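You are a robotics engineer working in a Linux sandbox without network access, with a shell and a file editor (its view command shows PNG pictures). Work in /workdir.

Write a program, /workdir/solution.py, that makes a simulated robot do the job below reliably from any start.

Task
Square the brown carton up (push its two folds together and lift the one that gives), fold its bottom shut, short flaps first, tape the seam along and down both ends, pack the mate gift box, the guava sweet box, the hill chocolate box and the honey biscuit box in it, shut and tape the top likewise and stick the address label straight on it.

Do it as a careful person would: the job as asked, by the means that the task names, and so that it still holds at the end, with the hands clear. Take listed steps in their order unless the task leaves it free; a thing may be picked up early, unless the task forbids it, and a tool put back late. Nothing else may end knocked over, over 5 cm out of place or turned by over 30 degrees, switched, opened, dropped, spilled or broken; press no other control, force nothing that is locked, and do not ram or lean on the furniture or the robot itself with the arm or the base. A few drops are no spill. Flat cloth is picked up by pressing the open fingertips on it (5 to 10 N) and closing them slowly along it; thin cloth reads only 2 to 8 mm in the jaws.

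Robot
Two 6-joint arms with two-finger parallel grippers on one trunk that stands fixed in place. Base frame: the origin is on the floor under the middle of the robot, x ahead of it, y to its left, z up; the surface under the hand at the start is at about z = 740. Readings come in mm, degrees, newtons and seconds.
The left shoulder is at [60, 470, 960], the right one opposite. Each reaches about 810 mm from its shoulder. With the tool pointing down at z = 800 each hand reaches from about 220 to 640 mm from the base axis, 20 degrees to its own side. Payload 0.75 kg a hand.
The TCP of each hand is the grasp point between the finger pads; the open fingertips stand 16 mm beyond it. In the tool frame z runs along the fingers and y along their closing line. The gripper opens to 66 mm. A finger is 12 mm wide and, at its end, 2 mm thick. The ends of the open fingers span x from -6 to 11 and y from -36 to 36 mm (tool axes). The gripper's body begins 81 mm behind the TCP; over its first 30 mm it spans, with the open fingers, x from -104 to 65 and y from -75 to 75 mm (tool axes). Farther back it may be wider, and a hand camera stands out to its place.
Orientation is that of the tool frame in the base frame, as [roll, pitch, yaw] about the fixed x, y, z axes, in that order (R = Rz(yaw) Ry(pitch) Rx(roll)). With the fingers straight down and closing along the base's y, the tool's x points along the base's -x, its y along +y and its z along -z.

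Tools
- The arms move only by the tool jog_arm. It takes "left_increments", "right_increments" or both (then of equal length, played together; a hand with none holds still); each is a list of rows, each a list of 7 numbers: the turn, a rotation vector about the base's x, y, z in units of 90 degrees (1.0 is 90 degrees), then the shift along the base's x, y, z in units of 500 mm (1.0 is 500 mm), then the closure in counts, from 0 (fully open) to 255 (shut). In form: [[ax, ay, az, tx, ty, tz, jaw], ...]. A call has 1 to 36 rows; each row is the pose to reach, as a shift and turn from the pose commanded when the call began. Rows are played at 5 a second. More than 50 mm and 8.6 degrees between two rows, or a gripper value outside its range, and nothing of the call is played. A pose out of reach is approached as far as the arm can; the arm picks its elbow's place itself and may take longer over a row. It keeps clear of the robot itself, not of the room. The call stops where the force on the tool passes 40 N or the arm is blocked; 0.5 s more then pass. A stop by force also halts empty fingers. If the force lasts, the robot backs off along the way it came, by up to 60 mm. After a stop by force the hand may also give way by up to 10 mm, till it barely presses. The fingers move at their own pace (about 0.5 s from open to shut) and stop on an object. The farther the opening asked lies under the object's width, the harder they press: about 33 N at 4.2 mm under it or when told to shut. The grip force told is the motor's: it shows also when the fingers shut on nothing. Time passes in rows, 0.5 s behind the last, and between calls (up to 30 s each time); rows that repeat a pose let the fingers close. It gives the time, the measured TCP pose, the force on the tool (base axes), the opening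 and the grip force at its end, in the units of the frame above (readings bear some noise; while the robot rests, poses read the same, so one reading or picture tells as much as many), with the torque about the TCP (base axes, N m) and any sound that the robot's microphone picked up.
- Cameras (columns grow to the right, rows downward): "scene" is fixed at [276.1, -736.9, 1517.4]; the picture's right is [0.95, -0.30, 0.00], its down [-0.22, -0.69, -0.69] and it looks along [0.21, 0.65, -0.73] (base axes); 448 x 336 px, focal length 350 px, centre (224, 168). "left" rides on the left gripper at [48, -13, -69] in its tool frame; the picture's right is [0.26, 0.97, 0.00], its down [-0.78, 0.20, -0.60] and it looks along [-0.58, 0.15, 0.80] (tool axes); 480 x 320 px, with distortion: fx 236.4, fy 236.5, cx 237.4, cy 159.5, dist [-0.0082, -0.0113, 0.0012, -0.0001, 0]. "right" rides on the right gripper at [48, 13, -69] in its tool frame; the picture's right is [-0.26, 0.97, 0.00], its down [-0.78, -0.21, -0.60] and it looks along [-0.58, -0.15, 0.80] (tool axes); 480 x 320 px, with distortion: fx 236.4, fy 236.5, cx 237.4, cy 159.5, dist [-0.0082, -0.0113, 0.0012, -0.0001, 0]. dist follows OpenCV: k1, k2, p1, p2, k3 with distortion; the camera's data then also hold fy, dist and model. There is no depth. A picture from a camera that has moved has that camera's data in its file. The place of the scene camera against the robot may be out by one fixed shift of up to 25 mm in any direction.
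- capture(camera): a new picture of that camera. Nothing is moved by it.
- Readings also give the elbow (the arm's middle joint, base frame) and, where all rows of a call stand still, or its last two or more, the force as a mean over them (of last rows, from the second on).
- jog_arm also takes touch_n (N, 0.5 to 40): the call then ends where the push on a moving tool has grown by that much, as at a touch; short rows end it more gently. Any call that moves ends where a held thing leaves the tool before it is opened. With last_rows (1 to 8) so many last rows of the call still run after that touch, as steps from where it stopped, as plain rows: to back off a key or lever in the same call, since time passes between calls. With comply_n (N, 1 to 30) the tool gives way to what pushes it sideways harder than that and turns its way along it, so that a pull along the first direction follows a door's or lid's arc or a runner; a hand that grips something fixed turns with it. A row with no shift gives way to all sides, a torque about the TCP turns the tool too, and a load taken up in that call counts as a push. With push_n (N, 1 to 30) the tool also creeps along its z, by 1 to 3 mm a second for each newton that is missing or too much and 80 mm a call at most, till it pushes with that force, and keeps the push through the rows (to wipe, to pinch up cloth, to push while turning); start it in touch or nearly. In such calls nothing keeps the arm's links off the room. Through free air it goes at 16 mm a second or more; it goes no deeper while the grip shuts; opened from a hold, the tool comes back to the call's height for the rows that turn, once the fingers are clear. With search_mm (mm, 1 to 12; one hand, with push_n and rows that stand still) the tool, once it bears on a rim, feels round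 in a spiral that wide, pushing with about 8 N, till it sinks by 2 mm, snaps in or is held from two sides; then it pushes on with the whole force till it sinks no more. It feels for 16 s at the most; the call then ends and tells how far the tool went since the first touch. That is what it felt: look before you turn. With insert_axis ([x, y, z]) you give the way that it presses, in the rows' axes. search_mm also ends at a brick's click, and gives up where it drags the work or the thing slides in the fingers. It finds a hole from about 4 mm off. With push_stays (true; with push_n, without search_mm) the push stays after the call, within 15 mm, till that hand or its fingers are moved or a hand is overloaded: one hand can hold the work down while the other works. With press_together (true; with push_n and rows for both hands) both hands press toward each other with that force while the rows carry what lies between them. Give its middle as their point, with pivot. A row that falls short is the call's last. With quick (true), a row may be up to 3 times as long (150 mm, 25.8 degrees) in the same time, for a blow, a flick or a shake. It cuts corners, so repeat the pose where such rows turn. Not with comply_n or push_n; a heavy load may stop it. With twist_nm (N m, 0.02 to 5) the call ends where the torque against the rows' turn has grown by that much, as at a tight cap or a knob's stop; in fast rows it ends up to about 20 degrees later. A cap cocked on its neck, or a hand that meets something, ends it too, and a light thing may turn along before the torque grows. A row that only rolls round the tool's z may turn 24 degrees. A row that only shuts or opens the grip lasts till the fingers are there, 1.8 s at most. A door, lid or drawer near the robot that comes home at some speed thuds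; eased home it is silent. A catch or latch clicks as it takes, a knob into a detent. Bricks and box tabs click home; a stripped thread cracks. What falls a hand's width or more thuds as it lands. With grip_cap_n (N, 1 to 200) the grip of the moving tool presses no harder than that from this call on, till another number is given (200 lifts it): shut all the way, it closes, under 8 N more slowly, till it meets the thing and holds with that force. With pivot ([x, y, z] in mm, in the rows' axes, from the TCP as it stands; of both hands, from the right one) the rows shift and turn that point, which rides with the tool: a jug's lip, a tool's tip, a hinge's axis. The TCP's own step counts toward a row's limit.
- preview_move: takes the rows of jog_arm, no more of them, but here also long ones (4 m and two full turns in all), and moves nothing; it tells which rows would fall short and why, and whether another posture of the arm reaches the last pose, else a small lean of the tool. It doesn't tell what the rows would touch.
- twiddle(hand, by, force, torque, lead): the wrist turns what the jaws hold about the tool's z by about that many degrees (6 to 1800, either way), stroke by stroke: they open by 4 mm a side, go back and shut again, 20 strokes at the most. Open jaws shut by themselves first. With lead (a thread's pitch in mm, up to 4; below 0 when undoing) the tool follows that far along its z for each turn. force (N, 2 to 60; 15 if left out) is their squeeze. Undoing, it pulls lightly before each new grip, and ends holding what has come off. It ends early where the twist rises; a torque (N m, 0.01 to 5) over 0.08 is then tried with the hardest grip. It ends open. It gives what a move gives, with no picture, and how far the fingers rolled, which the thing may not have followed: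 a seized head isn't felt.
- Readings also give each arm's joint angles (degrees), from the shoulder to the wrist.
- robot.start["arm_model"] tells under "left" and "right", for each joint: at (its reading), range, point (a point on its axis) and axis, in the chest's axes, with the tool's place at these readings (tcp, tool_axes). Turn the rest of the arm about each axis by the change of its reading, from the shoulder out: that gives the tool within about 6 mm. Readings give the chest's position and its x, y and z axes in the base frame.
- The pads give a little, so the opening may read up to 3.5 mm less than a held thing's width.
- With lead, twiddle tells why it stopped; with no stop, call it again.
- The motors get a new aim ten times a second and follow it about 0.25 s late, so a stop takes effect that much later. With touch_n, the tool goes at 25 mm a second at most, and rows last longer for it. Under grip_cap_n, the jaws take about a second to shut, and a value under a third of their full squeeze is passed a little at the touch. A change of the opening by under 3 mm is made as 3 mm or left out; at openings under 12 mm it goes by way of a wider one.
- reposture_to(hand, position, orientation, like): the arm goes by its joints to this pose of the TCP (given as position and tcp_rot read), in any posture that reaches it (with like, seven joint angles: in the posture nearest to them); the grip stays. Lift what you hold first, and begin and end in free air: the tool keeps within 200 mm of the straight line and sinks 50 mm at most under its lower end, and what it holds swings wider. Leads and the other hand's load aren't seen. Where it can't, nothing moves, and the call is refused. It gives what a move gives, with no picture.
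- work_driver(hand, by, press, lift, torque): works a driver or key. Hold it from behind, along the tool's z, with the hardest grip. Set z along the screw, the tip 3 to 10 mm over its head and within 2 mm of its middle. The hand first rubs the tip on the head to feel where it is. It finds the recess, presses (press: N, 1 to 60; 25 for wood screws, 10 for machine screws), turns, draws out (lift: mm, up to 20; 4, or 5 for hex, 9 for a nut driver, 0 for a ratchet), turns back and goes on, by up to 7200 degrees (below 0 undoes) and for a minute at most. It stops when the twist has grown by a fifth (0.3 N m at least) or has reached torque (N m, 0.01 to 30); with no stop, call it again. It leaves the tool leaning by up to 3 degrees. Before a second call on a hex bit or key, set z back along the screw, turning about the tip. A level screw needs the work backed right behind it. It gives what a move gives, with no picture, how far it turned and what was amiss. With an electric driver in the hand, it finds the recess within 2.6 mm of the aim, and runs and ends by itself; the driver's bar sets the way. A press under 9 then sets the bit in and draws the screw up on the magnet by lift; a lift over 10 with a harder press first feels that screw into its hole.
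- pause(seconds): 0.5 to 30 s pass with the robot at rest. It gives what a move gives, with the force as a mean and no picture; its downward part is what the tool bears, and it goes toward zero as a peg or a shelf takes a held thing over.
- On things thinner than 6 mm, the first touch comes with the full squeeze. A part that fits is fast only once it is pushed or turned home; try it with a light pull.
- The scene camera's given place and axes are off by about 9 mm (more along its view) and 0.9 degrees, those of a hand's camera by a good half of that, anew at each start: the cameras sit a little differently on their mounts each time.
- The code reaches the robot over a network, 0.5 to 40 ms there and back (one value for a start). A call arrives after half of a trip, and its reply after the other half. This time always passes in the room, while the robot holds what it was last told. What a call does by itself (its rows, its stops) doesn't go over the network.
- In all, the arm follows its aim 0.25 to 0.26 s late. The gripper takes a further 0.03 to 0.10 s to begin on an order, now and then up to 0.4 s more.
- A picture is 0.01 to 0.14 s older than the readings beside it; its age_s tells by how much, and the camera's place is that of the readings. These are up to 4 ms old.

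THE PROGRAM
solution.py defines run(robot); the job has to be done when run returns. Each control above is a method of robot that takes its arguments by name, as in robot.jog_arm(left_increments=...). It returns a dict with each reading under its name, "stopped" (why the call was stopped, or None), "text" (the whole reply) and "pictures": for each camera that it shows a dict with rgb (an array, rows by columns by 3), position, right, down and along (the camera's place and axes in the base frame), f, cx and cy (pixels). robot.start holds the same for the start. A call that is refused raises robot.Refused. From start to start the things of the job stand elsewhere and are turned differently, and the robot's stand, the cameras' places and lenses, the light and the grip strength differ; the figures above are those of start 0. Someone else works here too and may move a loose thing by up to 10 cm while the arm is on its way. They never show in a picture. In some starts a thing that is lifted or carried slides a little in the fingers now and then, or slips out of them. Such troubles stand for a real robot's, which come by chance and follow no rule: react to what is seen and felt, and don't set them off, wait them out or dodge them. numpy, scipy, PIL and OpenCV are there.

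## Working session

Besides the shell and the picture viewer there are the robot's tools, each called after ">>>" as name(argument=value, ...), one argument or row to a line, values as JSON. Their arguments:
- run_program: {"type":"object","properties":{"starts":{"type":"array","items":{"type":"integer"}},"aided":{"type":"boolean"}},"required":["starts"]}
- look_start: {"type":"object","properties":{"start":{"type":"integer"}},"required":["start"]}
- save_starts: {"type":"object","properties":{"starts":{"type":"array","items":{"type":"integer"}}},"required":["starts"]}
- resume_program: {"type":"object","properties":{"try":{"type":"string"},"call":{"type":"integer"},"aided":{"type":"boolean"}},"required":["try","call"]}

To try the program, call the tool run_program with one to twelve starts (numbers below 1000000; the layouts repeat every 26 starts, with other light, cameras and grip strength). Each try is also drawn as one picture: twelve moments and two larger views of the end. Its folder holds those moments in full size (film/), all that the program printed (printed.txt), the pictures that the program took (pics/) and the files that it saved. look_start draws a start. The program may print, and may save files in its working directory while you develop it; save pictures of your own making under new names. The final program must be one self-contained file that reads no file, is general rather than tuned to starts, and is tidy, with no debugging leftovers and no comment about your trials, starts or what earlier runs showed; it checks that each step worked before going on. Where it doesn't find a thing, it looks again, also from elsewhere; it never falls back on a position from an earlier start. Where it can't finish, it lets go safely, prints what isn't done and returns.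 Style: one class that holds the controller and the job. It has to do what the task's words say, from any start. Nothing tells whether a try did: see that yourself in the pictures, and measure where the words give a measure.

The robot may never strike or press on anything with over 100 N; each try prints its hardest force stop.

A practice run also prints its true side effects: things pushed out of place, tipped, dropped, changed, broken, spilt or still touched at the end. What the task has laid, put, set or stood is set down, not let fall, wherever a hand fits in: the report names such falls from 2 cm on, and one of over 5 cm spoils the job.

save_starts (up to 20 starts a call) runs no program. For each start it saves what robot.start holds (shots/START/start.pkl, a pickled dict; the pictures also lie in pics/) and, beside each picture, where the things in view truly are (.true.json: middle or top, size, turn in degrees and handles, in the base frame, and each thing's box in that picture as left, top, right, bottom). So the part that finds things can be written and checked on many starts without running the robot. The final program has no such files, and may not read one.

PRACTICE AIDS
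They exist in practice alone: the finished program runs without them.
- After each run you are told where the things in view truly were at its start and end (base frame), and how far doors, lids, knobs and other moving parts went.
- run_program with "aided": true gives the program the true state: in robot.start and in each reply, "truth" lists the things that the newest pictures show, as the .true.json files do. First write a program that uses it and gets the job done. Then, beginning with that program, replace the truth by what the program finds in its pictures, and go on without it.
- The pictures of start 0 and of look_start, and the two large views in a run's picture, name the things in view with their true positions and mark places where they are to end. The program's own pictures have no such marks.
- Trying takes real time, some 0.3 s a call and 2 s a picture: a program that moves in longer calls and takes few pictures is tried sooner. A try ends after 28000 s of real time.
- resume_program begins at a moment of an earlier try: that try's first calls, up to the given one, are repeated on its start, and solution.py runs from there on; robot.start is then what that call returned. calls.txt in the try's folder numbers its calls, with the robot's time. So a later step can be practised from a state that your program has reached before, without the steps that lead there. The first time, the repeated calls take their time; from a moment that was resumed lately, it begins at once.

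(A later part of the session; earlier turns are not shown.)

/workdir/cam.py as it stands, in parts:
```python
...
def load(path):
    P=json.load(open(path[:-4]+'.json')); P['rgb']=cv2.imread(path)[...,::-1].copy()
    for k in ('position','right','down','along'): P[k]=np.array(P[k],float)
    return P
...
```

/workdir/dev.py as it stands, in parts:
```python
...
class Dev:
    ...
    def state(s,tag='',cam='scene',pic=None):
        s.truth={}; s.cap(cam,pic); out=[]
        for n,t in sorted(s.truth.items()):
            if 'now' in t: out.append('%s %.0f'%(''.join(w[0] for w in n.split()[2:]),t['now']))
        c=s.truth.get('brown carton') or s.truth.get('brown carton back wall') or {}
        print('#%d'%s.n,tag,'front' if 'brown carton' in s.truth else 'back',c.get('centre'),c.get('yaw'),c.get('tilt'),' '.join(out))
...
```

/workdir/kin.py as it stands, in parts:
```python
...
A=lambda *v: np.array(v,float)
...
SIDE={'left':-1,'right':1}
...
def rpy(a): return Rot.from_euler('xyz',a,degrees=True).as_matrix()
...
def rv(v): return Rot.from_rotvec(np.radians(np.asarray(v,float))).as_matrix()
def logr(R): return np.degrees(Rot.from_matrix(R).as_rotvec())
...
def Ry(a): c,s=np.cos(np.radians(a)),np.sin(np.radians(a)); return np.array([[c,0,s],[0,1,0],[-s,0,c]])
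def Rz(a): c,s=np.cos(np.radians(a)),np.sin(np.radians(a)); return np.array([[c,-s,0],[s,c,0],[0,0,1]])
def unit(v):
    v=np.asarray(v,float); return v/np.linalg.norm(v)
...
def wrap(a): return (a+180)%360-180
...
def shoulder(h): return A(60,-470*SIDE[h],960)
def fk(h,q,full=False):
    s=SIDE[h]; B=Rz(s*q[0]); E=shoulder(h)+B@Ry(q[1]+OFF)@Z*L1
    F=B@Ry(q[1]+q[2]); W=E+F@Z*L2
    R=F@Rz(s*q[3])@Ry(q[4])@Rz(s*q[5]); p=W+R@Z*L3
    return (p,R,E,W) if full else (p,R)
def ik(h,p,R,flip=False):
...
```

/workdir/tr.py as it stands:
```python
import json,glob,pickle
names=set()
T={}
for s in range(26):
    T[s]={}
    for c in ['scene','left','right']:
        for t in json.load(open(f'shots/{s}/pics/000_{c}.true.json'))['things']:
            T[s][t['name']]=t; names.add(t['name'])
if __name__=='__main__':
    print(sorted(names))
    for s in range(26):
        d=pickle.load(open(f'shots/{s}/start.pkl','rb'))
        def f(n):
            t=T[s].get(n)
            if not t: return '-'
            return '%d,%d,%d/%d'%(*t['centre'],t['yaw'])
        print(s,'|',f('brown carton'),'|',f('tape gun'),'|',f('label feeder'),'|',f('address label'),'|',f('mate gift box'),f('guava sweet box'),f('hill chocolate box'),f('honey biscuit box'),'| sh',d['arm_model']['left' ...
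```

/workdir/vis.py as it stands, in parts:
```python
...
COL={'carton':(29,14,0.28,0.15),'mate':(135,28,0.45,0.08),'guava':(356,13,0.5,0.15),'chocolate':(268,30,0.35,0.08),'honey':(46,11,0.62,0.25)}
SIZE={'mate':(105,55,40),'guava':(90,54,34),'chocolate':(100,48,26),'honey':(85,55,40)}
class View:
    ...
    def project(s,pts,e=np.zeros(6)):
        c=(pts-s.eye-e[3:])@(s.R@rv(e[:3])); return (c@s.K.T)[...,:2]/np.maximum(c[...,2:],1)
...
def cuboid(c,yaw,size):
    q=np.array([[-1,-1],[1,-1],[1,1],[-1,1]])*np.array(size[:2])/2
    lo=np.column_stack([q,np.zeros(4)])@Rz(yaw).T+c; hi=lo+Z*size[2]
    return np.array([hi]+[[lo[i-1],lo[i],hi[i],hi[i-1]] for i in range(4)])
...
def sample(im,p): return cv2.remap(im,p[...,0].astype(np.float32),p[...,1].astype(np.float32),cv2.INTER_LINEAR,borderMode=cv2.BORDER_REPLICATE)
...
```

View /workdir/view/c11.png

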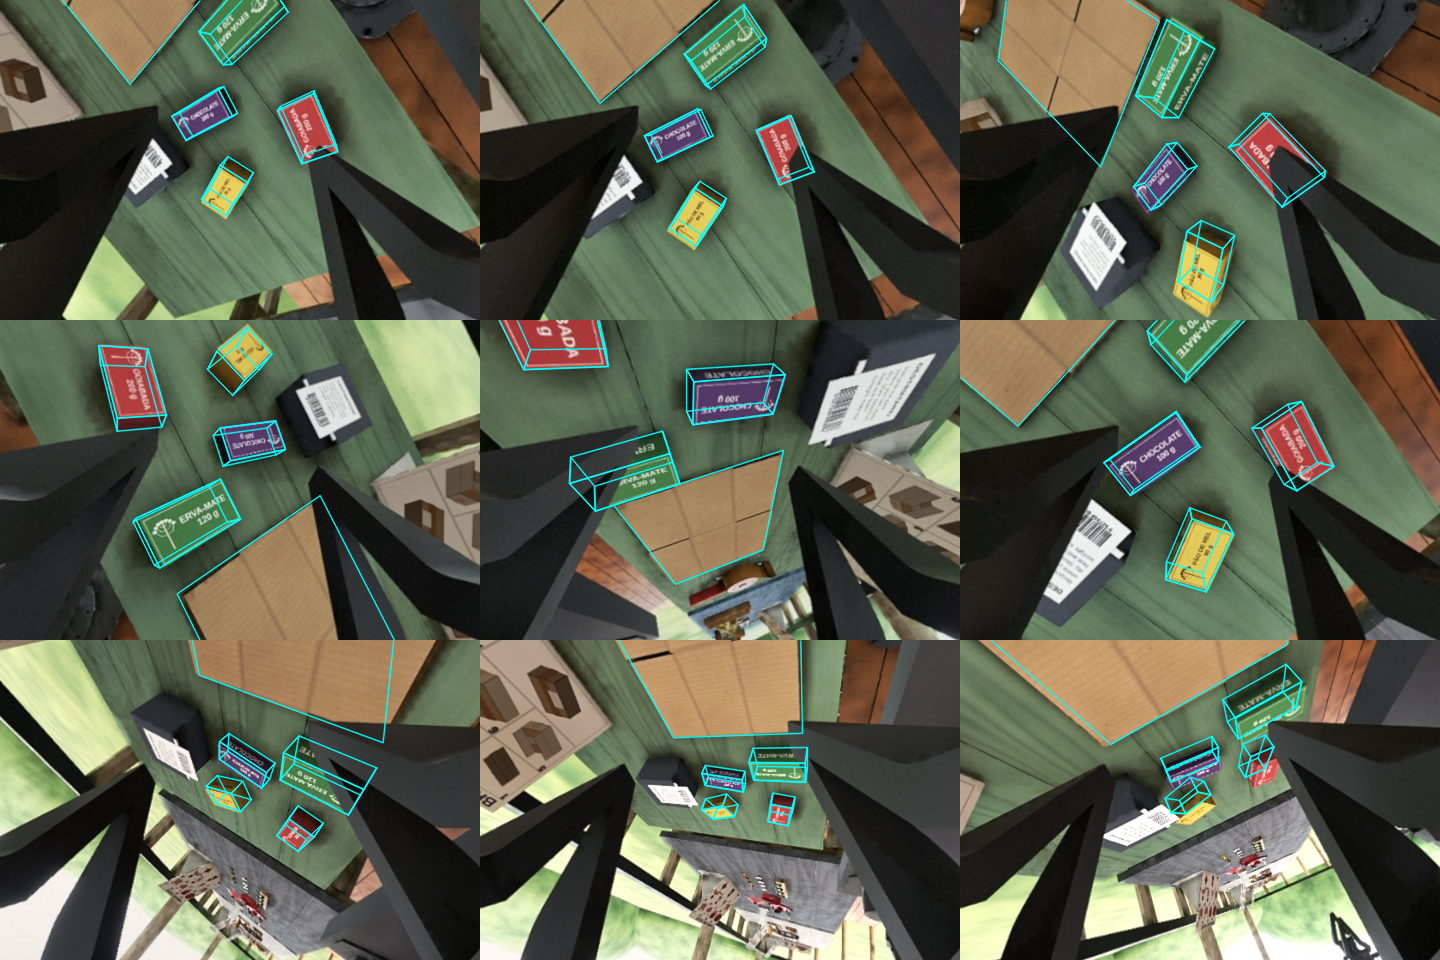

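```bash
cd /workdir; cat > calib2.py <<'E'
import pickle,sys
from vis import *
np.set_printoptions(precision=1,suppress=True,linewidth=200)
NAME={'mate':'mate gift box','guava':'guava sweet box','chocolate':'hill chocolate box','honey':'honey biscuit box'}
G=1.25
xs=np.arange(235,720,G); ys=np.arange(-330,400,G); XX,YY=np.meshgrid(xs,ys,indexing='ij')
old=pickle.load(open('calres.pkl','rb')); res=[]
def rect(c,yaw,a,b):
    u=Rz(yaw)@X; p=(XX-c[0])*u[0]+(YY-c[1])*u[1]; q=-(XX-c[0])*u[1]+(YY-c[1])*u[0]
    return np.maximum(np.abs(p)-a/2,np.abs(q)-b/2)
for run,st in ((69,13),(70,11)):
    o=pickle.load(open(f'runs/{run:03d}_start{st}/cal.pkl','rb')); tr={}
    for x in o:
        for t in x['truth']: tr[t['name']]=t
    H=np.full(XX.shape,740.); ok=np.ones(XX.shape,bool); solids=[]; syn={}
    for n,m in NAME.items():
        c,yaw=tr[m]['centre'],tr[m]['yaw']; D=rect(c,yaw,*SIZE[n][:2]); H[D<2]=740+SIZE[n][2]; ok&=~((D>0)&(D<14)); solids.append(cuboid(A(*c[:2],740),yaw,np.add(SIZE[n],(2,2,1)))); syn[n]=(c,yaw)
    f=tr['label feeder']; D=rect(f['centre'],f['yaw'],120,118); ok&=D>25; solids.append(cuboid(A(*f['centre'][:2],740),f['yaw'],(130,130,78)))
    f=tr['address label']; D=rect(f['centre'],f['yaw'],76,114); H[D<2]=815; ok|=D<-1; ok&=~((D>-1)&(D<8))
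    f=tr['brown carton']; c=A(*f['centre'])+Rz(f['yaw'])@X*85; D=rect(c,f['yaw'],414,270); H[D<6]=np.interp(YY,[c[1]-205,c[1]+35,c[1]+205],[754,752,748])[D<6]; ok&=~((XX>560)&(YY<-20))
    W=np.stack([XX,YY,H],-1); V=[View(x['P']) for x in o]; E=[]
    for x,v in zip(o,V):
        base={(13,'left'):A(5,-2,1),(13,'right'):A(-0.5,-0.5,-1.6),(11,'left'):A(-2.3,2.7,2.5),(11,'right'):A(-1,-2.5,2.3)}[st,x['h']]
        k=old[len(res)+len(E)]; e=k['e'] if k['n1']/k['n']>0.68 else np.r_[v.R.T@base,np.cross(np.radians(base),v.eye-x['pose'][0])]; E.append(e)
        v.g=np.log(v.rgb.astype(np.float32).mean(2)+12); dark=(v.hsv[...,2]<0.42)&(v.hsv[...,1]<0.3)|(v.hsv[...,2]<0.13)
        v.free=1-cv2.dilate(cv2.morphologyEx(dark.astype(np.uint8),cv2.MORPH_OPEN,np.ones((5,5))),np.ones((7,7))).astype(np.float32); v.free[:4]=v.free[-4:]=0; v.free[:,:4]=v.free[:,-4:]=0
    def warp(v,e,sg):
        U=v.project(W,e); I=sample(v.g,U); m=sample(v.free,U)>0.99
        occ=np.zeros(v.g.shape,np.uint8)
        for F in solids: cv2.fillConvexPoly(occ,cv2.convexHull(np.int32(np.clip(v.project(F,e),-2000,2000).reshape(-1,2))),1)
        m&=ok&~((sample(occ.astype(np.float32),U)>0)&(H<760)); d=W-v.eye; r=np.linalg.norm(d,axis=2); m&=(-d[...,2]/r>0.45)
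        m=m.astype(np.float32); bl=lambda a,s:cv2.GaussianBlur(a*m,(0,0),s)/(cv2.GaussianBlur(m,(0,0),s)+1e-4)
        return (bl(I,sg)-bl(I,sg*3.5)),m*(300/r)**2*(-d[...,2]/r),U
    for sg in (4,4,3,3,2,2,2,1.4,1.4,1.4,1,1,1,1):
        Ws=[warp(v,e,sg) for v,e in zip(V,E)]; S=sum(a*m for a,m,_ in Ws); M=sum(m for a,m,_ in Ws); cc=[]
        for i,v in enumerate(V):
            for it in range(3):
                a,m,U=Ws[i] if it==0 else warp(v,E[i],sg)
                Mo=M-Ws[i][1]; ref=(S-Ws[i][0]*Ws[i][1])/(Mo+1e-3); use=cv2.erode(((m>0)&(Mo>0.2)).astype(np.uint8),np.ones((3,3)))>0
                gx,gy=np.gradient((a+ref)/2,G); sel=use&(np.hypot(gx,gy)>np.percentile(np.hypot(gx,gy)[use],60)); w=W[sel]; u0=v.project(w,E[i])
                Jw=np.stack([v.project(w+d,E[i])-u0 for d in (X,Y)],-1); g=np.linalg.solve(Jw.transpose(0,2,1),np.stack([gx[sel],gy[sel]],-1)[...,None])[...,0]
                J=np.array([((v.project(w,E[i]+d*0.01)-u0)*g).sum(1)/0.01 for d in np.eye(6)]).T; r=(a-ref)[sel]
                wt=m[sel]/(1+(r/(2*np.median(np.abs(r))))**2); Hs=J.T@(J*wt[:,None])
                E[i]=E[i]-np.linalg.solve(Hs+np.diag([0,0,0,1,1,1])*Hs[3:,3:].trace()*(3e-3 if sg>2 else 1e-4),J.T@(wt*r))
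            cc.append(np.corrcoef(a[use],ref[use])[0,1])
        print(sg,np.round(cc,1))
    Ws=[warp(v,e,1) for v,e in zip(V,E)]; okk=ok; ok=np.ones_like(ok)
    mos=sum(sample(v.rgb.astype(np.float32),U)*(cv2.dilate(m,np.ones((7,7)))*(c>0.6)+1e-6)[...,None] for v,(a,m,U),c in zip(V,Ws,cc))/sum(cv2.dilate(m,np.ones((7,7)))*(c>0.6)+1e-6 for (a,m,U),c in zip(Ws,cc))[...,None]
    im=cv2.resize(mos.astype(np.uint8),None,fx=2,fy=2)
    for n,(c,yaw) in syn.items():
        q=cuboid(A(*c),yaw,SIZE[n])[0]; cv2.polylines(im,[np.int32(np.column_stack([(q[:,1]-ys[0])/G*2+.5,(q[:,0]-xs[0])/G*2+.5])*8)],True,(0,255,255),1,cv2.LINE_AA,3)
    cv2.imwrite(f'view/c{st}.png',im[...,::-1])
    for x,v,e,c in zip(o,V,E,cc):
        dR=v.R@e[:3]; tcp=x['pose'][0]; dt=e[3:]+rv(dR)@(tcp-v.eye)-(tcp-v.eye)
        print(st,x['h'][0],'q',np.round(x['q']).astype(int),'base',dR,'dtcp',dt,'%.2f'%c)
        res.append(dict(st=st,h=x['h'],q=x['q'],pose=x['pose'],eye=v.eye,Rc=v.R,e=e,c=c))
pickle.dump(res,open('calres2.pkl','wb'))
E
time python3 calib2.py | grep -v '^[1-4][ .]'
```

```text
13 l q [ 40  -9 132 -21  30 -47] base [ 2.1 -1.   0.4] dtcp [ 4.9 -2.1  5.2] 0.79
13 l q [39 27 81  2 85 -6] base [ 4.1 -1.6  0.1] dtcp [7.  7.3 1.4] 0.94
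13 l q [ 43  -4  84 -15  97 -47] base [ 3.  -1.8  2.9] dtcp [8.2 2.2 6.7] 0.91
13 l q [ 46  11  76  -7 102  -6] base [ 3.5 -2.1  1.7] dtcp [6.8 5.9 6.1] 0.92
13 l q [ 69 -22 140 -57  47 -30] base [-0.  -2.9  0.6] dtcp [ 4.7 -6.7 11.2] 0.87
13 l q [ 23  31  55  35 106  69] base [4.5 0.5 0.5] dtcp [-2.5  7.5 -5. ] 0.86
13 l q [ 35   4  86 -11  74 -94] base [ 2.8 -1.3  2.1] dtcp [ 4.9 -0.4  5.3] 0.89
13 l q [ 58  19  58 -24 101 -84] base [ 1.6 -2.7  2.3] dtcp [ 6.3 -1.6  6.9] 0.96
13 l q [ 23   7 100  27  79  10] base [ 4.1  0.7 -0.4] dtcp [ 0.1  8.9 -3.9] 0.93
13 l q [ 47  -8 100  20  70  84] base [ 3.  -0.3  0.3] dtcp [ 0.   8.4 -4.3] 0.91
13 l q [ 54  43  48 -34 108 -60] base [ 2.3 -3.7  1.7] dtcp [ 5.4 -2.6  8. ] 0.94
13 l q [ 48  30  44 -20 114 -62] base [ 3.  -2.6  2.7] dtcp [ 6.4 -0.1  6.1] 0.95
13 l q [ 31  20  77  -6  80 -84] base [ 4.  -1.2  1.2] dtcp [ 5.8 -1.   5.1] 0.85
13 l q [ 26   4  97  14  84 -15] base [ 4.4 -0.2  0.1] dtcp [ 4.8  8.5 -0.7] 0.86
13 r q [38 23 82 42 67 23] base [-1.1  0.3 -1. ] dtcp [-0.   3.7 -3.8] 0.94
13 r q [39 23 55 37 99 41] base [-0.8 -0.  -1.6] dtcp [-1.3  5.9 -6.1] 0.96
13 r q [ 19  12 114  72  74   3] base [-1.4  1.   0.5] dtcp [-0.8  7.4 -2. ] 0.92
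13 r q [ 17  15  86  45  89 -18] base [-0.7  0.9 -1.6] dtcp [-1.8  5.  -4.3] 0.76
13 r q [ 21 -10 111  49  87   5] base [-1.1  0.4 -0.8] dtcp [ 0.6  3.9 -3.3] 0.89
13 r q [ 54   5 111 -11  32 -39] base [ 1.2  0.3 -1.1] dtcp [ 1.   5.1 -3.5] 0.88
13 r q [ 63 -12  93 -19  80 -35] base [ 1.6 -0.4 -1.1] dtcp [ 3.1  2.8 -3.4] 0.92
13 r q [  2  12 100  68  96  28] base [-1.6  1.   0.1] dtcp [-1.4  5.2 -4.9] 0.87
13 r q [ 58  12  78  -8  77 -24] base [ 1.1 -0.1 -1.8] dtcp [ 0.2  2.  -5. ] 0.93
13 r q [ 14  19  97  55  90 -15] base [-1.7  0.5 -0.4] dtcp [-2.5  4.3 -4.5] 0.92
13 r q [25 32 62 64 97 52] base [-1.5  0.8 -0.5] dtcp [-2.   5.6 -4.1] 0.94
13 r q [ 35  -8 116  11  50 -56] base [ 0.9  0.2 -1.6] dtcp [ 2.1  3.1 -4.4] 0.92
13 r q [ 72   4  94 -30  64 -23] base [ 1.7  0.4 -1. ] dtcp [ 1.4  2.7 -4.9] 0.89
13 r q [ 34  30  65  31  88 -15] base [-1.  -0.2 -1.3] dtcp [-2.   4.5 -5.3] 0.91
11 l q [ 39 -10 109  14  62  64] base [-2.9  2.8  2.4] dtcp [-3.3 -4.5  4.7] 0.96
11 l q [28  5 93 27 79 58] base [-3.4  2.1  2.3] dtcp [-0.3 -4.9  9.7] 0.94
11 l q [ 21  -1 124  44  61   5] base [-2.9  1.7  4.1] dtcp [ 4.2 -3.4 10.6] 0.78
11 l q [ 80  34  76 -52 100 -40] base [-1.   3.8  2.6] dtcp [ 2.4 15.1 -6.7] 0.96
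11 l q [ 38   5 116   0  36 -78] base [-3.3  2.5  3.7] dtcp [ 3.7  9.1 -1.3] 0.90
11 l q [34 36 59 17 94 64] base [-3.3  2.3  1.9] dtcp [-1.5 -3.6  7.6] 0.95
11 l q [ 52 -28 127 -20  58 -29] base [-3.   3.3  2.2] dtcp [-4.9  6.2 -5.6] 0.63
11 l q [ 56  15  79   6  71 115] base [-2.   3.5  1.8] dtcp [-1.7 -3.6  2.9] 0.95
11 l q [  8  -4  86  22 106 -16] base [-4.3  0.7  1.2] dtcp [-1.9 -1.6  8.2] 0.75
11 l q [ 19   5 116  36  53 -28] base [-3.7  1.5  3.9] dtcp [3.  1.3 6.1] 0.93
11 l q [ 34  -7  97  -4  87 -39] base [-3.9  2.3  1.6] dtcp [-4.6  1.4 -0.2] 0.75
11 l q [ 65  16  74 -36 108 -35] base [-1.9  3.6  1.3] dtcp [-2.7  8.8 -4.8] 0.89
11 l q [ 49   0 121  20  39  63] base [-2.   2.8  3.8] dtcp [-0.  -1.5  3.8] 0.96
11 l q [ 58  34  77 -26  92   1] base [-2.2  3.   2.9] dtcp [-6.5  9.1 -4.3] 0.96
11 r q [ 64   3 118 -46  33  -5] base [-1.8 -1.4  3.1] dtcp [-6.   4.   1.7] 0.95
11 r q [ 51 -22 118  -7  59 -33] base [-1.1 -1.4  3. ] dtcp [-2.7  0.5  3. ] 0.94
11 r q [ 27  27  78  34  73 -61] base [-0.2 -1.7  2.7] dtcp [-3.1  0.6  3.5] 0.92
11 r q [ 34  12 116  58  54 -26] base [ 0.3 -2.8  2.3] dtcp [-0.2  0.6  1.3] 0.87
11 r q [ 37  -2 105  30  63 -11] base [-0.  -2.2  2.5] dtcp [0.2 0.9 3.1] 0.92
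11 r q [ 16  27  70  52 100   7] base [ 0.4 -2.5  1.3] dtcp [ 3.5 -1.  -0.5] 0.87
11 r q [45 27 70 26 78 15] base [ 0.4 -2.   2.5] dtcp [2.5 2.2 1.8] 0.91
11 r q [ 32  17  54  16  99 -52] base [-0.2 -1.   2.4] dtcp [-2.8 -0.4  1.8] 0.89
11 r q [  7  33  92  61 101 -16] base [ 0.8 -2.7  0.8] dtcp [ 1.6 -2.1 -1.8] 0.92
11 r q [38 19 94 52 56 30] base [-0.3 -3.1  2.1] dtcp [ 3.1 -1.5 -0.6] 0.97
11 r q [ 11  26  78  51 108  -6] base [ 0.8 -2.2  1.1] dtcp [ 3.  -0.8 -0.8] 0.93
11 r q [ 24   2  91  25  82 -47] base [-0.1 -1.2  2.7] dtcp [-0.9 -0.5  3.3] 0.94
11 r q [ 34  -2 102   4  54 -79] base [-1.5 -0.8  3. ] dtcp [-5.1 -0.9  1.1] 0.93
11 r q [ 73 -31 144 -72  48 -16] base [-2.7 -1.   2. ] dtcp [-5.5  1.6  1.1] 0.95
real	1m26.795s
user	1m28.962s
sys	0m1.796s
```

View /workdir/view/c11.png

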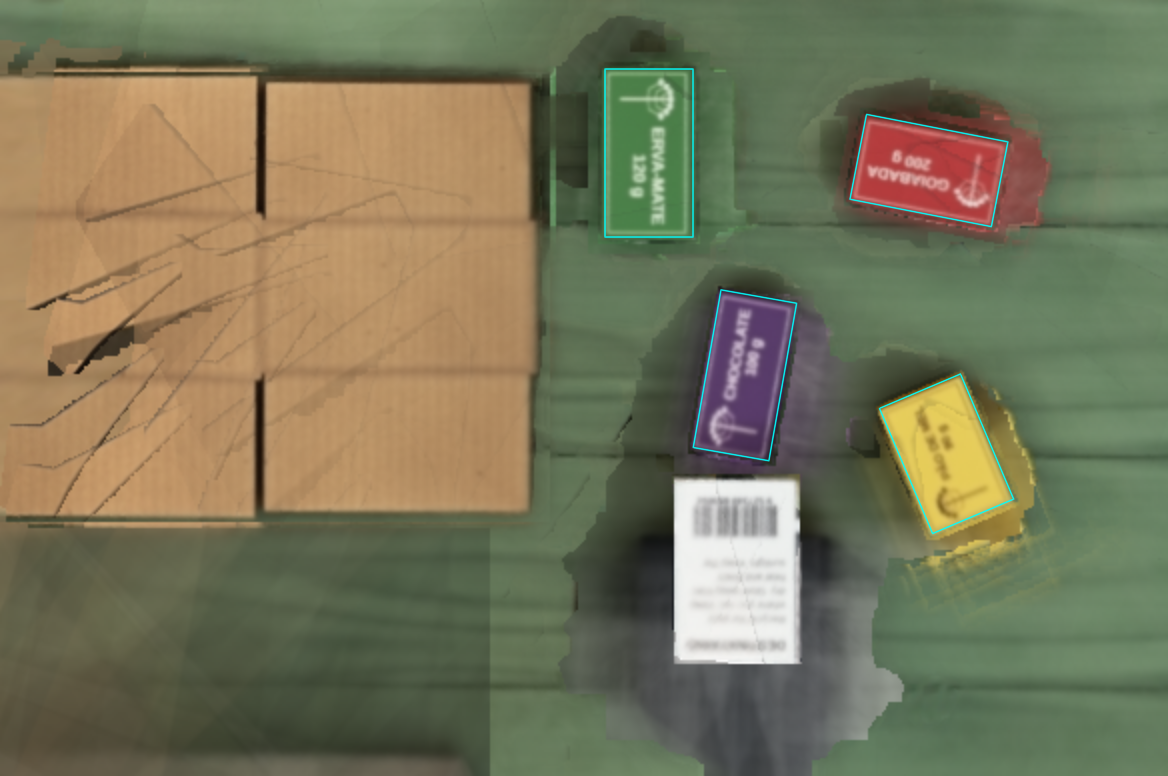

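```bash
cd /workdir; cat > calib3.py <<'E'
import pickle
from kin import *
np.set_printoptions(precision=2,suppress=True,linewidth=200)
res=pickle.load(open('calres2.pkl','rb'))
def axes(h,q):
    s=SIDE[h]; B=Rz(s*q[0]); S=shoulder(h); p,R,E,W=fk(h,q,True); F=B@Ry(q[1]+q[2]); F2=F@Rz(s*q[3])
    return [(s*Z,S),(B@Y,S),(B@Y,E),(s*F@Z,W),(F2@Y,W),(s*R@Z,W)],p,R,E,W
def cols(k,terms):
    ax,p,R,E,W=axes(k['h'],k['q']); eye=k['eye']; C=[]; r=np.radians(1)
    tw=lambda a,o:np.r_[a,np.cross(a*r,eye-o)]
    for t in terms:
        if t=='joint': C+=[tw(a,o) for a,o in ax]
        if t=='baserot': C+=[tw(a,p) for a in np.eye(3)]
        if t=='baseshift': C+=[np.r_[0,0,0,a] for a in np.eye(3)]
        if t=='camrot': C+=[tw(a,eye) for a in R.T]
        if t=='camshift': C+=[np.r_[0,0,0,a] for a in R.T]
        if t=='jrot': C+=[tw(a,p) for a,o in ax]
    return np.array(C).T
def run(terms,show=False):
    out=[]
    for st in (13,11):
        for h in SIDE:
            K=[k for k in res if k['st']==st and k['h']==h and k['c']>0.8]
            w=A(1,1,1,.2,.2,.2)/0.3
            J=np.vstack([cols(k,terms)*w[:,None] for k in K]); y=np.concatenate([np.r_[k['Rc']@k['e'][:3],k['e'][3:]]*w for k in K])
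            x=np.linalg.solve(J.T@J+np.eye(J.shape[1])*0.02,J.T@y); r=(y-J@x).reshape(-1,6)/w
            out.append('%.2f %.1f'%(np.sqrt((r[:,:3]**2).mean()),np.sqrt((r[:,3:]**2).mean())))
            if show: print('   ',st,h,x)
    print(terms,out)
for t in (['baserot'],['baserot','camshift'],['baserot','camshift','camrot','baseshift'],['joint'],['joint','camshift','camrot'],['joint','camshift','camrot','baseshift'],['jrot','camshift','camrot','baseshift'],['joint','baserot','camshift','camrot','baseshift']): run(t,len(t)>3)
E
python3 calib3.py
```

```text
['baserot'] ['1.21 4.9', '0.87 4.1', '0.80 5.2', '0.81 2.4']
['baserot', 'camshift'] ['1.20 2.8', '0.87 0.9', '0.80 4.0', '0.81 1.8']
    13 left [ 3.12 -1.7  -2.51 -2.55  4.52 -0.88  0.27  0.69 -4.03  0.64  2.37  2.82]
    13 right [-0.2  -0.67  0.97 -1.32  2.    5.87  0.12 -0.53  2.48 -0.47  1.02 -0.12]
    11 left [-3.11  3.02  4.36  4.72 -4.43  2.88 -0.62 -0.18  1.88  1.18  4.34  2.62]
    11 right [-0.83 -0.95  0.74 -2.2  -1.67 -2.51 -0.48 -0.49 -2.17 -1.91 -0.65 -1.02]
['baserot', 'camshift', 'camrot', 'baseshift'] ['0.67 2.3', '0.30 0.9', '0.62 3.5', '0.18 1.1']
['joint'] ['0.26 2.7', '0.42 2.2', '0.21 2.7', '0.28 2.1']
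['joint', 'camshift', 'camrot'] ['0.21 1.1', '0.29 0.9', '0.20 0.9', '0.13 0.9']
    13 left [ 0.79  0.13 -0.4  -3.44  1.4   0.17 -1.86  2.79 -2.14 -0.17  0.28 -2.14  1.57 -2.73 -0.48]
    13 right [ 0.49  0.1  -0.58 -0.48  0.23  1.7  -0.45  1.38  6.03  0.19 -0.54  0.41  1.25 -1.68 -1.99]
    11 left [-1.16  0.05  0.09  4.24  0.01  0.3   5.13 -1.35  0.67 -0.03 -0.27 -0.13  3.12  3.95  1.68]
    11 right [ 0.06  0.31 -0.33 -1.12  0.07 -0.67 -2.23  1.09 -2.39 -0.37 -0.6  -2.11 -2.55 -0.42  0.14]
['joint', 'camshift', 'camrot', 'baseshift'] ['0.21 0.8', '0.27 0.8', '0.10 0.4', '0.11 0.6']
    13 left [ 0.62 -0.17 -0.17 -3.43  1.5  -1.73 -2.58  4.07  1.04 -0.24  0.26 -3.89  0.42  2.56  4.41]
    13 right [ 0.56 -0.27 -0.27 -0.46  0.25  1.26 -0.88  0.74  5.87  0.19 -0.54  0.92 -0.41  1.14 -0.08]
    11 left [-0.73  0.14  0.14  4.01 -0.07  3.68  5.   -2.7   2.97  0.21 -0.25  2.81  1.32  4.45  2.88]
    11 right [-0.03  0.06  0.06 -0.95  0.02 -1.8  -2.36 -0.53 -2.21 -0.22 -0.58 -1.15 -1.94 -0.7  -0.83]
['jrot', 'camshift', 'camrot', 'baseshift'] ['0.20 2.4', '0.26 0.9', '0.16 3.6', '0.11 1.1']
    13 left [ 0.75  0.01 -0.57 -3.21  1.38  0.06  0.41  0.06 -0.14 -1.78  2.85 -2.23 -0.14  0.3  -2.35  1.39 -2.16 -2.25]
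    13 right [ 0.18  0.04 -0.98 -0.65  0.14  1.82 -0.11  0.81 -0.03  0.01  1.99  6.45  0.39 -0.44 -0.15 -1.5  -1.01 -4.36]
    11 left [-1.36  0.13  0.19  4.45  0.05  0.19  0.   -0.32 -0.39  5.02 -1.3   0.58  0.01 -0.3  -0.38  2.87  2.9   2.81]
    11 right [ 0.33  0.21 -0.47 -1.2   0.1  -0.75 -0.05  0.42 -0.53 -2.35  1.25 -2.16 -0.25 -0.61 -2.32 -1.44 -2.22 -1.11]
['joint', 'baserot', 'camshift', 'camrot', 'baseshift'] ['0.19 0.9', '0.23 0.9', '0.08 0.4', '0.10 0.6']
```

```bash
cd /workdir; python3 kin.py; cat > sag.py <<'E'
import pickle,glob
from kin import *
np.set_printoptions(precision=2,suppress=True,linewidth=200)
def axes(h,q):
    s=SIDE[h]; B=Rz(s*q[0]); S=shoulder(h); p,R,E,W=fk(h,q,True); F=B@Ry(q[1]+q[2]); F2=F@Rz(s*q[3])
    return [(s*Z,S),(B@Y,S),(B@Y,E),(s*F@Z,W),(F2@Y,W),(s*R@Z,W)],p,R,E,W
for run in ('069_start13','070_start11'):
    st=pickle.load(open(f'runs/{run}/state.pkl','rb')); D={h:[] for h in SIDE}; prev={}
    for k in sorted(st):
        cmd,jaw,r=pickle.loads(st[k])
        for h in SIDE:
            q=np.delete(r[h+'_joint angles'],2); qc=ik(h,*cmd[h],flip=q[4]<0)
            qm=ik(h,np.array(r[h+'_position']),rpy(r[h+'_tcp_rot']),flip=q[4]<0)
            if h in prev and np.abs(qc-prev[h]).max()>3: D[h].append((qm,qm-qc,qc-prev[h]))
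            prev[h]=qc
    for h in SIDE:
        print(run,h,len(D[h]))
        for j in range(6):
            M=[];y=[]
            for q,e,dq in D[h]:
                ax,p,R,E,W=axes(h,q); a,o=ax[j]; tq=lambda c:np.cross(c-o,-Z)@a/100
                if abs(dq[j])<3: continue
                M.append([np.sign(dq[j]),tq(W+R@Z*60)*(j>0),tq(E)*(j==1),1]); y.append(e[j])
            M,y=np.array(M),np.array(y); x=np.linalg.lstsq(M,y,rcond=None)[0]; print('   j',j,x,'rms %.2f of %.2f'%((y-M@x).std(),y.std()))
E
python3 sag.py
```

```text
[ 0.2 -0.7 -0.1] [-0.02  0.03 -0.09] [-0.02 -0.15  0.19 -0.03 -0.04  0.08]
[0.1 0.3 0.3] [-0.04  0.    0.09] [-0.01 -0.1   0.21  0.02 -0.14  0.08]
[ 0.2 -0.1 -0.5] [0.09 0.07 0.01] [ 0.01 -0.13  0.09 -0.   -0.08  0.  ]
[ 0.5  0.  -0.3] [-0.03  0.05 -0.01] [ 0.06 -0.12  0.12 -0.02 -0.06  0.06]
[ 0.5 -0.  -0.4] [0.02 0.03 0.01] [ 0.05 -0.09  0.07 -0.01 -0.02  0.04]
[ 0.6 -0.1 -0.2] [ 0.01  0.01 -0.01] [ 0.08 -0.08  0.07 -0.01  0.01  0.07]
069_start13 left 15
   j 0 [-0.22  0.    0.   -0.43] rms 0.39 of 0.44
   j 1 [-0.99  3.17 -2.06 -9.96] rms 0.62 of 1.07
   j 2 [-0.02 -5.93  0.   16.04] rms 1.10 of 1.29
   j 3 [-0.36  3.72  0.    1.06] rms 1.23 of 1.55
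   j 4 [0.27 5.14 0.   1.31] rms 1.05 of 1.15
   j 5 [ 0.77  0.    0.   -1.28] rms 1.40 of 1.59
069_start13 right 14
   j 0 [-0.33  0.    0.   -0.44] rms 0.40 of 0.50
   j 1 [-0.54  1.7  -1.79 -4.96] rms 0.32 of 0.75
   j 2 [-0.85 -4.5   0.   12.69] rms 0.66 of 1.02
   j 3 [-0.42  3.77  0.    2.18] rms 0.76 of 1.55
   j 4 [-0.36  5.09  0.    0.82] rms 0.80 of 1.37
   j 5 [ 0.49  0.    0.   -0.49] rms 1.72 of 1.78
070_start11 left 15
   j 0 [-0.56  0.    0.   -0.29] rms 0.38 of 0.67
   j 1 [-0.61  1.22 -0.95 -3.51] rms 0.47 of 0.71
   j 2 [-0.45 -1.13  0.    2.71] rms 0.73 of 0.89
   j 3 [-0.8   0.7   0.    0.81] rms 1.01 of 1.34
   j 4 [-0.06  2.41  0.    0.72] rms 0.86 of 0.95
   j 5 [ 0.27  0.    0.   -0.15] rms 1.18 of 1.21
070_start11 right 14
   j 0 [-0.24  0.    0.   -0.56] rms 0.45 of 0.50
   j 1 [-0.98  2.24 -1.43 -7.14] rms 0.68 of 1.21
   j 2 [-0.71 -3.49  0.    9.42] rms 0.96 of 1.50
   j 3 [-0.25  6.03  0.    2.68] rms 0.58 of 1.69
   j 4 [0.14 5.35 0.   0.85] rms 1.02 of 1.39
   j 5 [-0.71  0.    0.   -0.86] rms 2.16 of 2.27
```

```bash
cd /workdir; cat > sag2.py <<'E'
import pickle,glob
from kin import *
np.set_printoptions(precision=1,suppress=True,linewidth=200)
for run in ('069_start13','070_start11'):
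    st=pickle.load(open(f'runs/{run}/state.pkl','rb')); prev={}; rows=[]
    for k in sorted(st):
        cmd,jaw,r=pickle.loads(st[k])
        for h in SIDE:
            q=np.delete(r[h+'_joint angles'],2); p=np.array(r[h+'_position']); R=rpy(r[h+'_tcp_rot'])
            if h in prev and np.abs(cmd[h][0]-prev[h]).max()>3:
                W=p-R@Z*L3-shoulder(h); u=unit(W*[1,1,0]); B=np.array([u,np.cross(Z,u),Z])
                rows.append((h,np.hypot(*W[:2]),W[2],B@(p-cmd[h][0]),B@logr(R@cmd[h][1].T),B@R[:,2],B@(cmd[h][0]-prev[h])))
            prev[h]=cmd[h][0]
    for x in sorted(rows,key=lambda x:x[:2]): print(run[:3],x[0][0],'%3.0f %3.0f'%x[1:3],x[3],x[4],x[5],np.round(x[6]))
E
python3 sag2.py | head -32; cat fric.py | head -30
```

```text
069 l 209 159 [-1.3  1.4  3. ] [-1.4  1.1  0.4] [ 0.4  0.6 -0.7] [-55. -49. -78.]
069 l 263 144 [-1.1 -2.9  1.6] [-1.4  1.8 -0.4] [ 0.5  0.2 -0.9] [ -36.  108. -147.]
069 l 279 342 [ 2.1 -1.4  2.7] [-1.3  0.8 -0.5] [-0. -0. -1.] [ 15. 248.  95.]
069 l 316 295 [ 2.2  1.3 -0.7] [0.8 0.3 0.4] [ 0.3 -0.3 -0.9] [   4. -139.   92.]
069 l 333 358 [3.4 1.3 0.2] [-1.7  1.2  0.7] [ 0.1  0.3 -1. ] [-93.  26. 216.]
069 l 374 238 [ 1.1 -1.6 -0.3] [-0.9  0.7 -0.7] [-0.1 -0.2 -1. ] [-109.  -25.    7.]
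069 l 381 293 [ 1.9  2.1 -3.5] [-1.1  2.7  0.7] [ 0.3  0.2 -0.9] [-43.  52.  16.]
069 l 383 202 [-1.2 -0.7 -1.9] [-0.4  0.3 -0.3] [-0.1 -0.4 -0.9] [ -50.  103. -126.]
069 l 415 297 [-4.   2.9  1.9] [-0.9  0.5  0. ] [-0.2  0.1 -1. ] [ 49. -49. -66.]
069 l 447 332 [-1.8 -2.1 -1.5] [-1.5  2.1  0. ] [ 0.   0.4 -0.9] [  70. -117.   44.]
069 l 455 230 [-0.3  0.2 -6.1] [-0.6  2.9  0.5] [ 0.1  0.1 -1. ] [  13.   93. -103.]
069 l 475 145 [-4.8 -2.2  1.2] [-0.7  0.4 -0.5] [-0.2 -0.  -1. ] [ 73. -34. -22.]
069 l 487 318 [  3.1  -2.9 -11. ] [-1.   2.8  0.3] [-0.1  0.3 -0.9] [-38.  10. 128.]
069 l 504 250 [-2.2  0.8 -1.5] [0.7 0.3 0.2] [-0.2 -0.6 -0.8] [171.  16.  69.]
069 l 549 169 [-3.   1.6 -1. ] [-1.6  1.4  1.3] [-0.3  0.5 -0.8] [ 104.  127. -104.]
069 r 295 349 [ 1.9 -1.5 -1.8] [1.6 2.  0.8] [ 0.3 -0.3 -0.9] [-103.   34.  180.]
069 r 302 250 [ 2.1 -2.9  4.4] [ 0.3  0.  -0.9] [-0.1  0.8 -0.7] [-131.   42.   43.]
069 r 303 212 [-0.3 -1.2  2.3] [ 1.7  2.3 -0. ] [ 0.4  0.2 -0.9] [-125.  -56.  -95.]
069 r 356 162 [-6.1 -0.8  0.8] [1.6 2.2 0.2] [ 0.5 -0.1 -0.8] [ 145.    5. -122.]
069 r 361 105 [0.1 0.3 0.5] [-0.3  1.1 -0.8] [ 0.1  0.9 -0.4] [ -22.  -94. -129.]
069 r 380 251 [-3.8  2.   1.3] [2.1 1.6 0.8] [ 0.3 -0.4 -0.8] [127. 112.  56.]
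069 r 399 168 [-0.8  0.4  6.6] [-0.6 -0.5 -0.9] [-0.2  0.9 -0.3] [125. -96. -71.]
069 r 420 280 [-1.1  0.4 -6. ] [ 2.   2.4 -0.2] [ 0.2 -0.1 -1. ] [115. 159.  -9.]
069 r 422 133 [-0.7  0.2  7.6] [ 0.5 -0.2 -0.5] [-0.2  0.8 -0.5] [  18. -136.  -70.]
069 r 429 216 [-2.9  1.3  4.2] [ 1.1  1.1 -0.7] [-0.1  0.7 -0.7] [ 43. -54.  49.]
069 r 462 178 [-4.1 -0.3  1.3] [-0.1  0.3 -0.3] [ 0.2  0.6 -0.8] [ 327.  328. -116.]
069 r 467 313 [ 2.3 -2.3 -0.5] [ 0.6  0.3 -1.1] [ 0.   0.6 -0.8] [-47.  11. 128.]
069 r 500 204 [-3.  -1.6  1.4] [ 0.7  0.4 -0.2] [-0.   0.5 -0.9] [  90. -105.  -52.]
069 r 507 209 [-0.4 -2.1 -0.6] [-0.6  0.3 -1.2] [-0.1  0.9 -0.4] [80. 85. 99.]
070 l 210 244 [-0.1  0.9  4.2] [-1.7  0.9  0.3] [ 0.4  0.3 -0.9] [-200.  -36.   70.]
070 l 280 342 [ 3.9 -2.9  2.6] [-0.9  0.5  0. ] [-0. -0. -1.] [ 38. 373. 194.]
070 l 303 257 [ 2.  -1.5  0.3] [ 0.8  0.3 -0.5] [ 0.3 -0.2 -0.9] [-44.  44.  35.]
import pickle,glob,sys
from kin import *
np.set_printoptions(precision=2,suppress=True,linewidth=200)
def jac(h,q):
    p0,R0=fk(h,q); J=np.zeros((6,6))
    for i in range(6):
        d=q.copy(); d[i]+=0.01; p,R=fk(h,d); J[:3,i]=(p-p0)/np.radians(0.01)/1000; J[3:,i]=logr(R@R0.T)/0.01
    return J
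for run in map(int,sys.argv[1:]):
    st=pickle.load(open(glob.glob('runs/%03d_*/state.pkl'%run)[0],'rb'))
    for h in SIDE:
        prev=None
        for n in sorted(st):
            cmd,jaw,r=pickle.loads(st[n])
            q=ik(h,r[h+'_position'],rpy(r[h+'_tcp_rot'])); qc=ik(h,*cmd[h])
            if qc is None: continue
            if prev is not None and np.abs(qc-prev).max()>3:
                tau=jac(h,q).T@np.r_[r.get(h+'_mean force',r[h+'_force']),r[h+'_moment']]
                print(run,h[0],n,'dq',np.round(qc-prev).astype(int),'qc-q',qc-q,'tau',-tau)
            prev=qc
```

```bash
cd /workdir; cat > colst.py <<'E'
import pickle,json
from vis import *
from tr import T
np.set_printoptions(precision=2,suppress=True,linewidth=220)
NAME={'mate':'mate gift box','guava':'guava sweet box','chocolate':'hill chocolate box','honey':'honey biscuit box'}
S={}; ims=[]
for s in range(26):
    d=pickle.load(open(f'shots/{s}/start.pkl','rb'))
    for c in ('left','right','scene'):
        v=View(d['pictures'][c]); h,sa,va=np.moveaxis(v.hsv,2,0)
        if c!='scene' and s%2==0: ims.append(cv2.resize(v.rgb,None,fx=.6,fy=.6,interpolation=cv2.INTER_AREA)[...,::-1])
        def add(n,m):
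            if m.sum()>150: S.setdefault(n,[]).append([np.median(wrap(h[m]-COL.get(n,(100,))[0]))+COL.get(n,(100,))[0],np.median(sa[m]),np.median(va[m])])
        add('table',(abs(h-100)<40)&(sa>0.12)&(sa<0.5)&(va>0.2)&(va<0.75))
        for t in json.load(open(f'shots/{s}/pics/000_{c}.true.json'))['things']:
            if 'box' not in t: continue
            l,u,r,b=t['box']; m=np.zeros(h.shape,bool); m[max(u,0):b,max(l,0):r]=True
            for n,k in NAME.items():
                if t['name']==k: add(n,m&(abs(wrap(h-COL[n][0]))<25)&(sa>(0.42 if n=='mate' else 0.3))&(va>0.2))
            if t['name'] in('brown carton back wall','brown carton left wall'): add('carton',m&(abs(h-30)<25)&(sa>0.15)&(va>0.3))
            if t['name']=='address label': add('label',m&(sa<0.25)&(va>0.55))
for n,a in S.items(): print(n,len(a),*np.percentile(a,[0,5,50,95,100],axis=0).T)
cv2.imwrite('view/a.png',np.vstack([np.hstack(ims[i:i+6]) for i in range(0,24,6)]))
E
python3 colst.py
```

```text
table 78 [ 80.    86.6  101.19 120.72 132.86] [0.18 0.19 0.23 0.29 0.36] [0.35 0.38 0.47 0.59 0.64]
guava 50 [353.   356.71 359.38 362.62 363.71] [0.5  0.53 0.59 0.64 0.67] [0.4  0.6  0.74 0.91 0.95]
chocolate 48 [262.65 268.74 280.16 287.91 290.2 ] [0.39 0.39 0.43 0.47 0.47] [0.33 0.35 0.43 0.54 0.57]
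honey 56 [36.13 36.87 46.19 54.64 55.86] [0.51 0.53 0.6  0.71 0.77] [0.33 0.41 0.8  0.95 0.99]
label 56 [-17.14   0.   135.   240.   252.  ] [0.   0.   0.01 0.05 0.06] [0.76 0.84 0.94 1.   1.  ]
carton 131 [25.5  26.93 29.64 33.67 36.87] [0.29 0.38 0.43 0.48 0.54] [0.58 0.62 0.71 0.84 0.92]
mate 19 [113.11 113.2  126.32 133.28 139.53] [0.42 0.42 0.44 0.47 0.48] [0.24 0.25 0.49 0.57 0.57]
```

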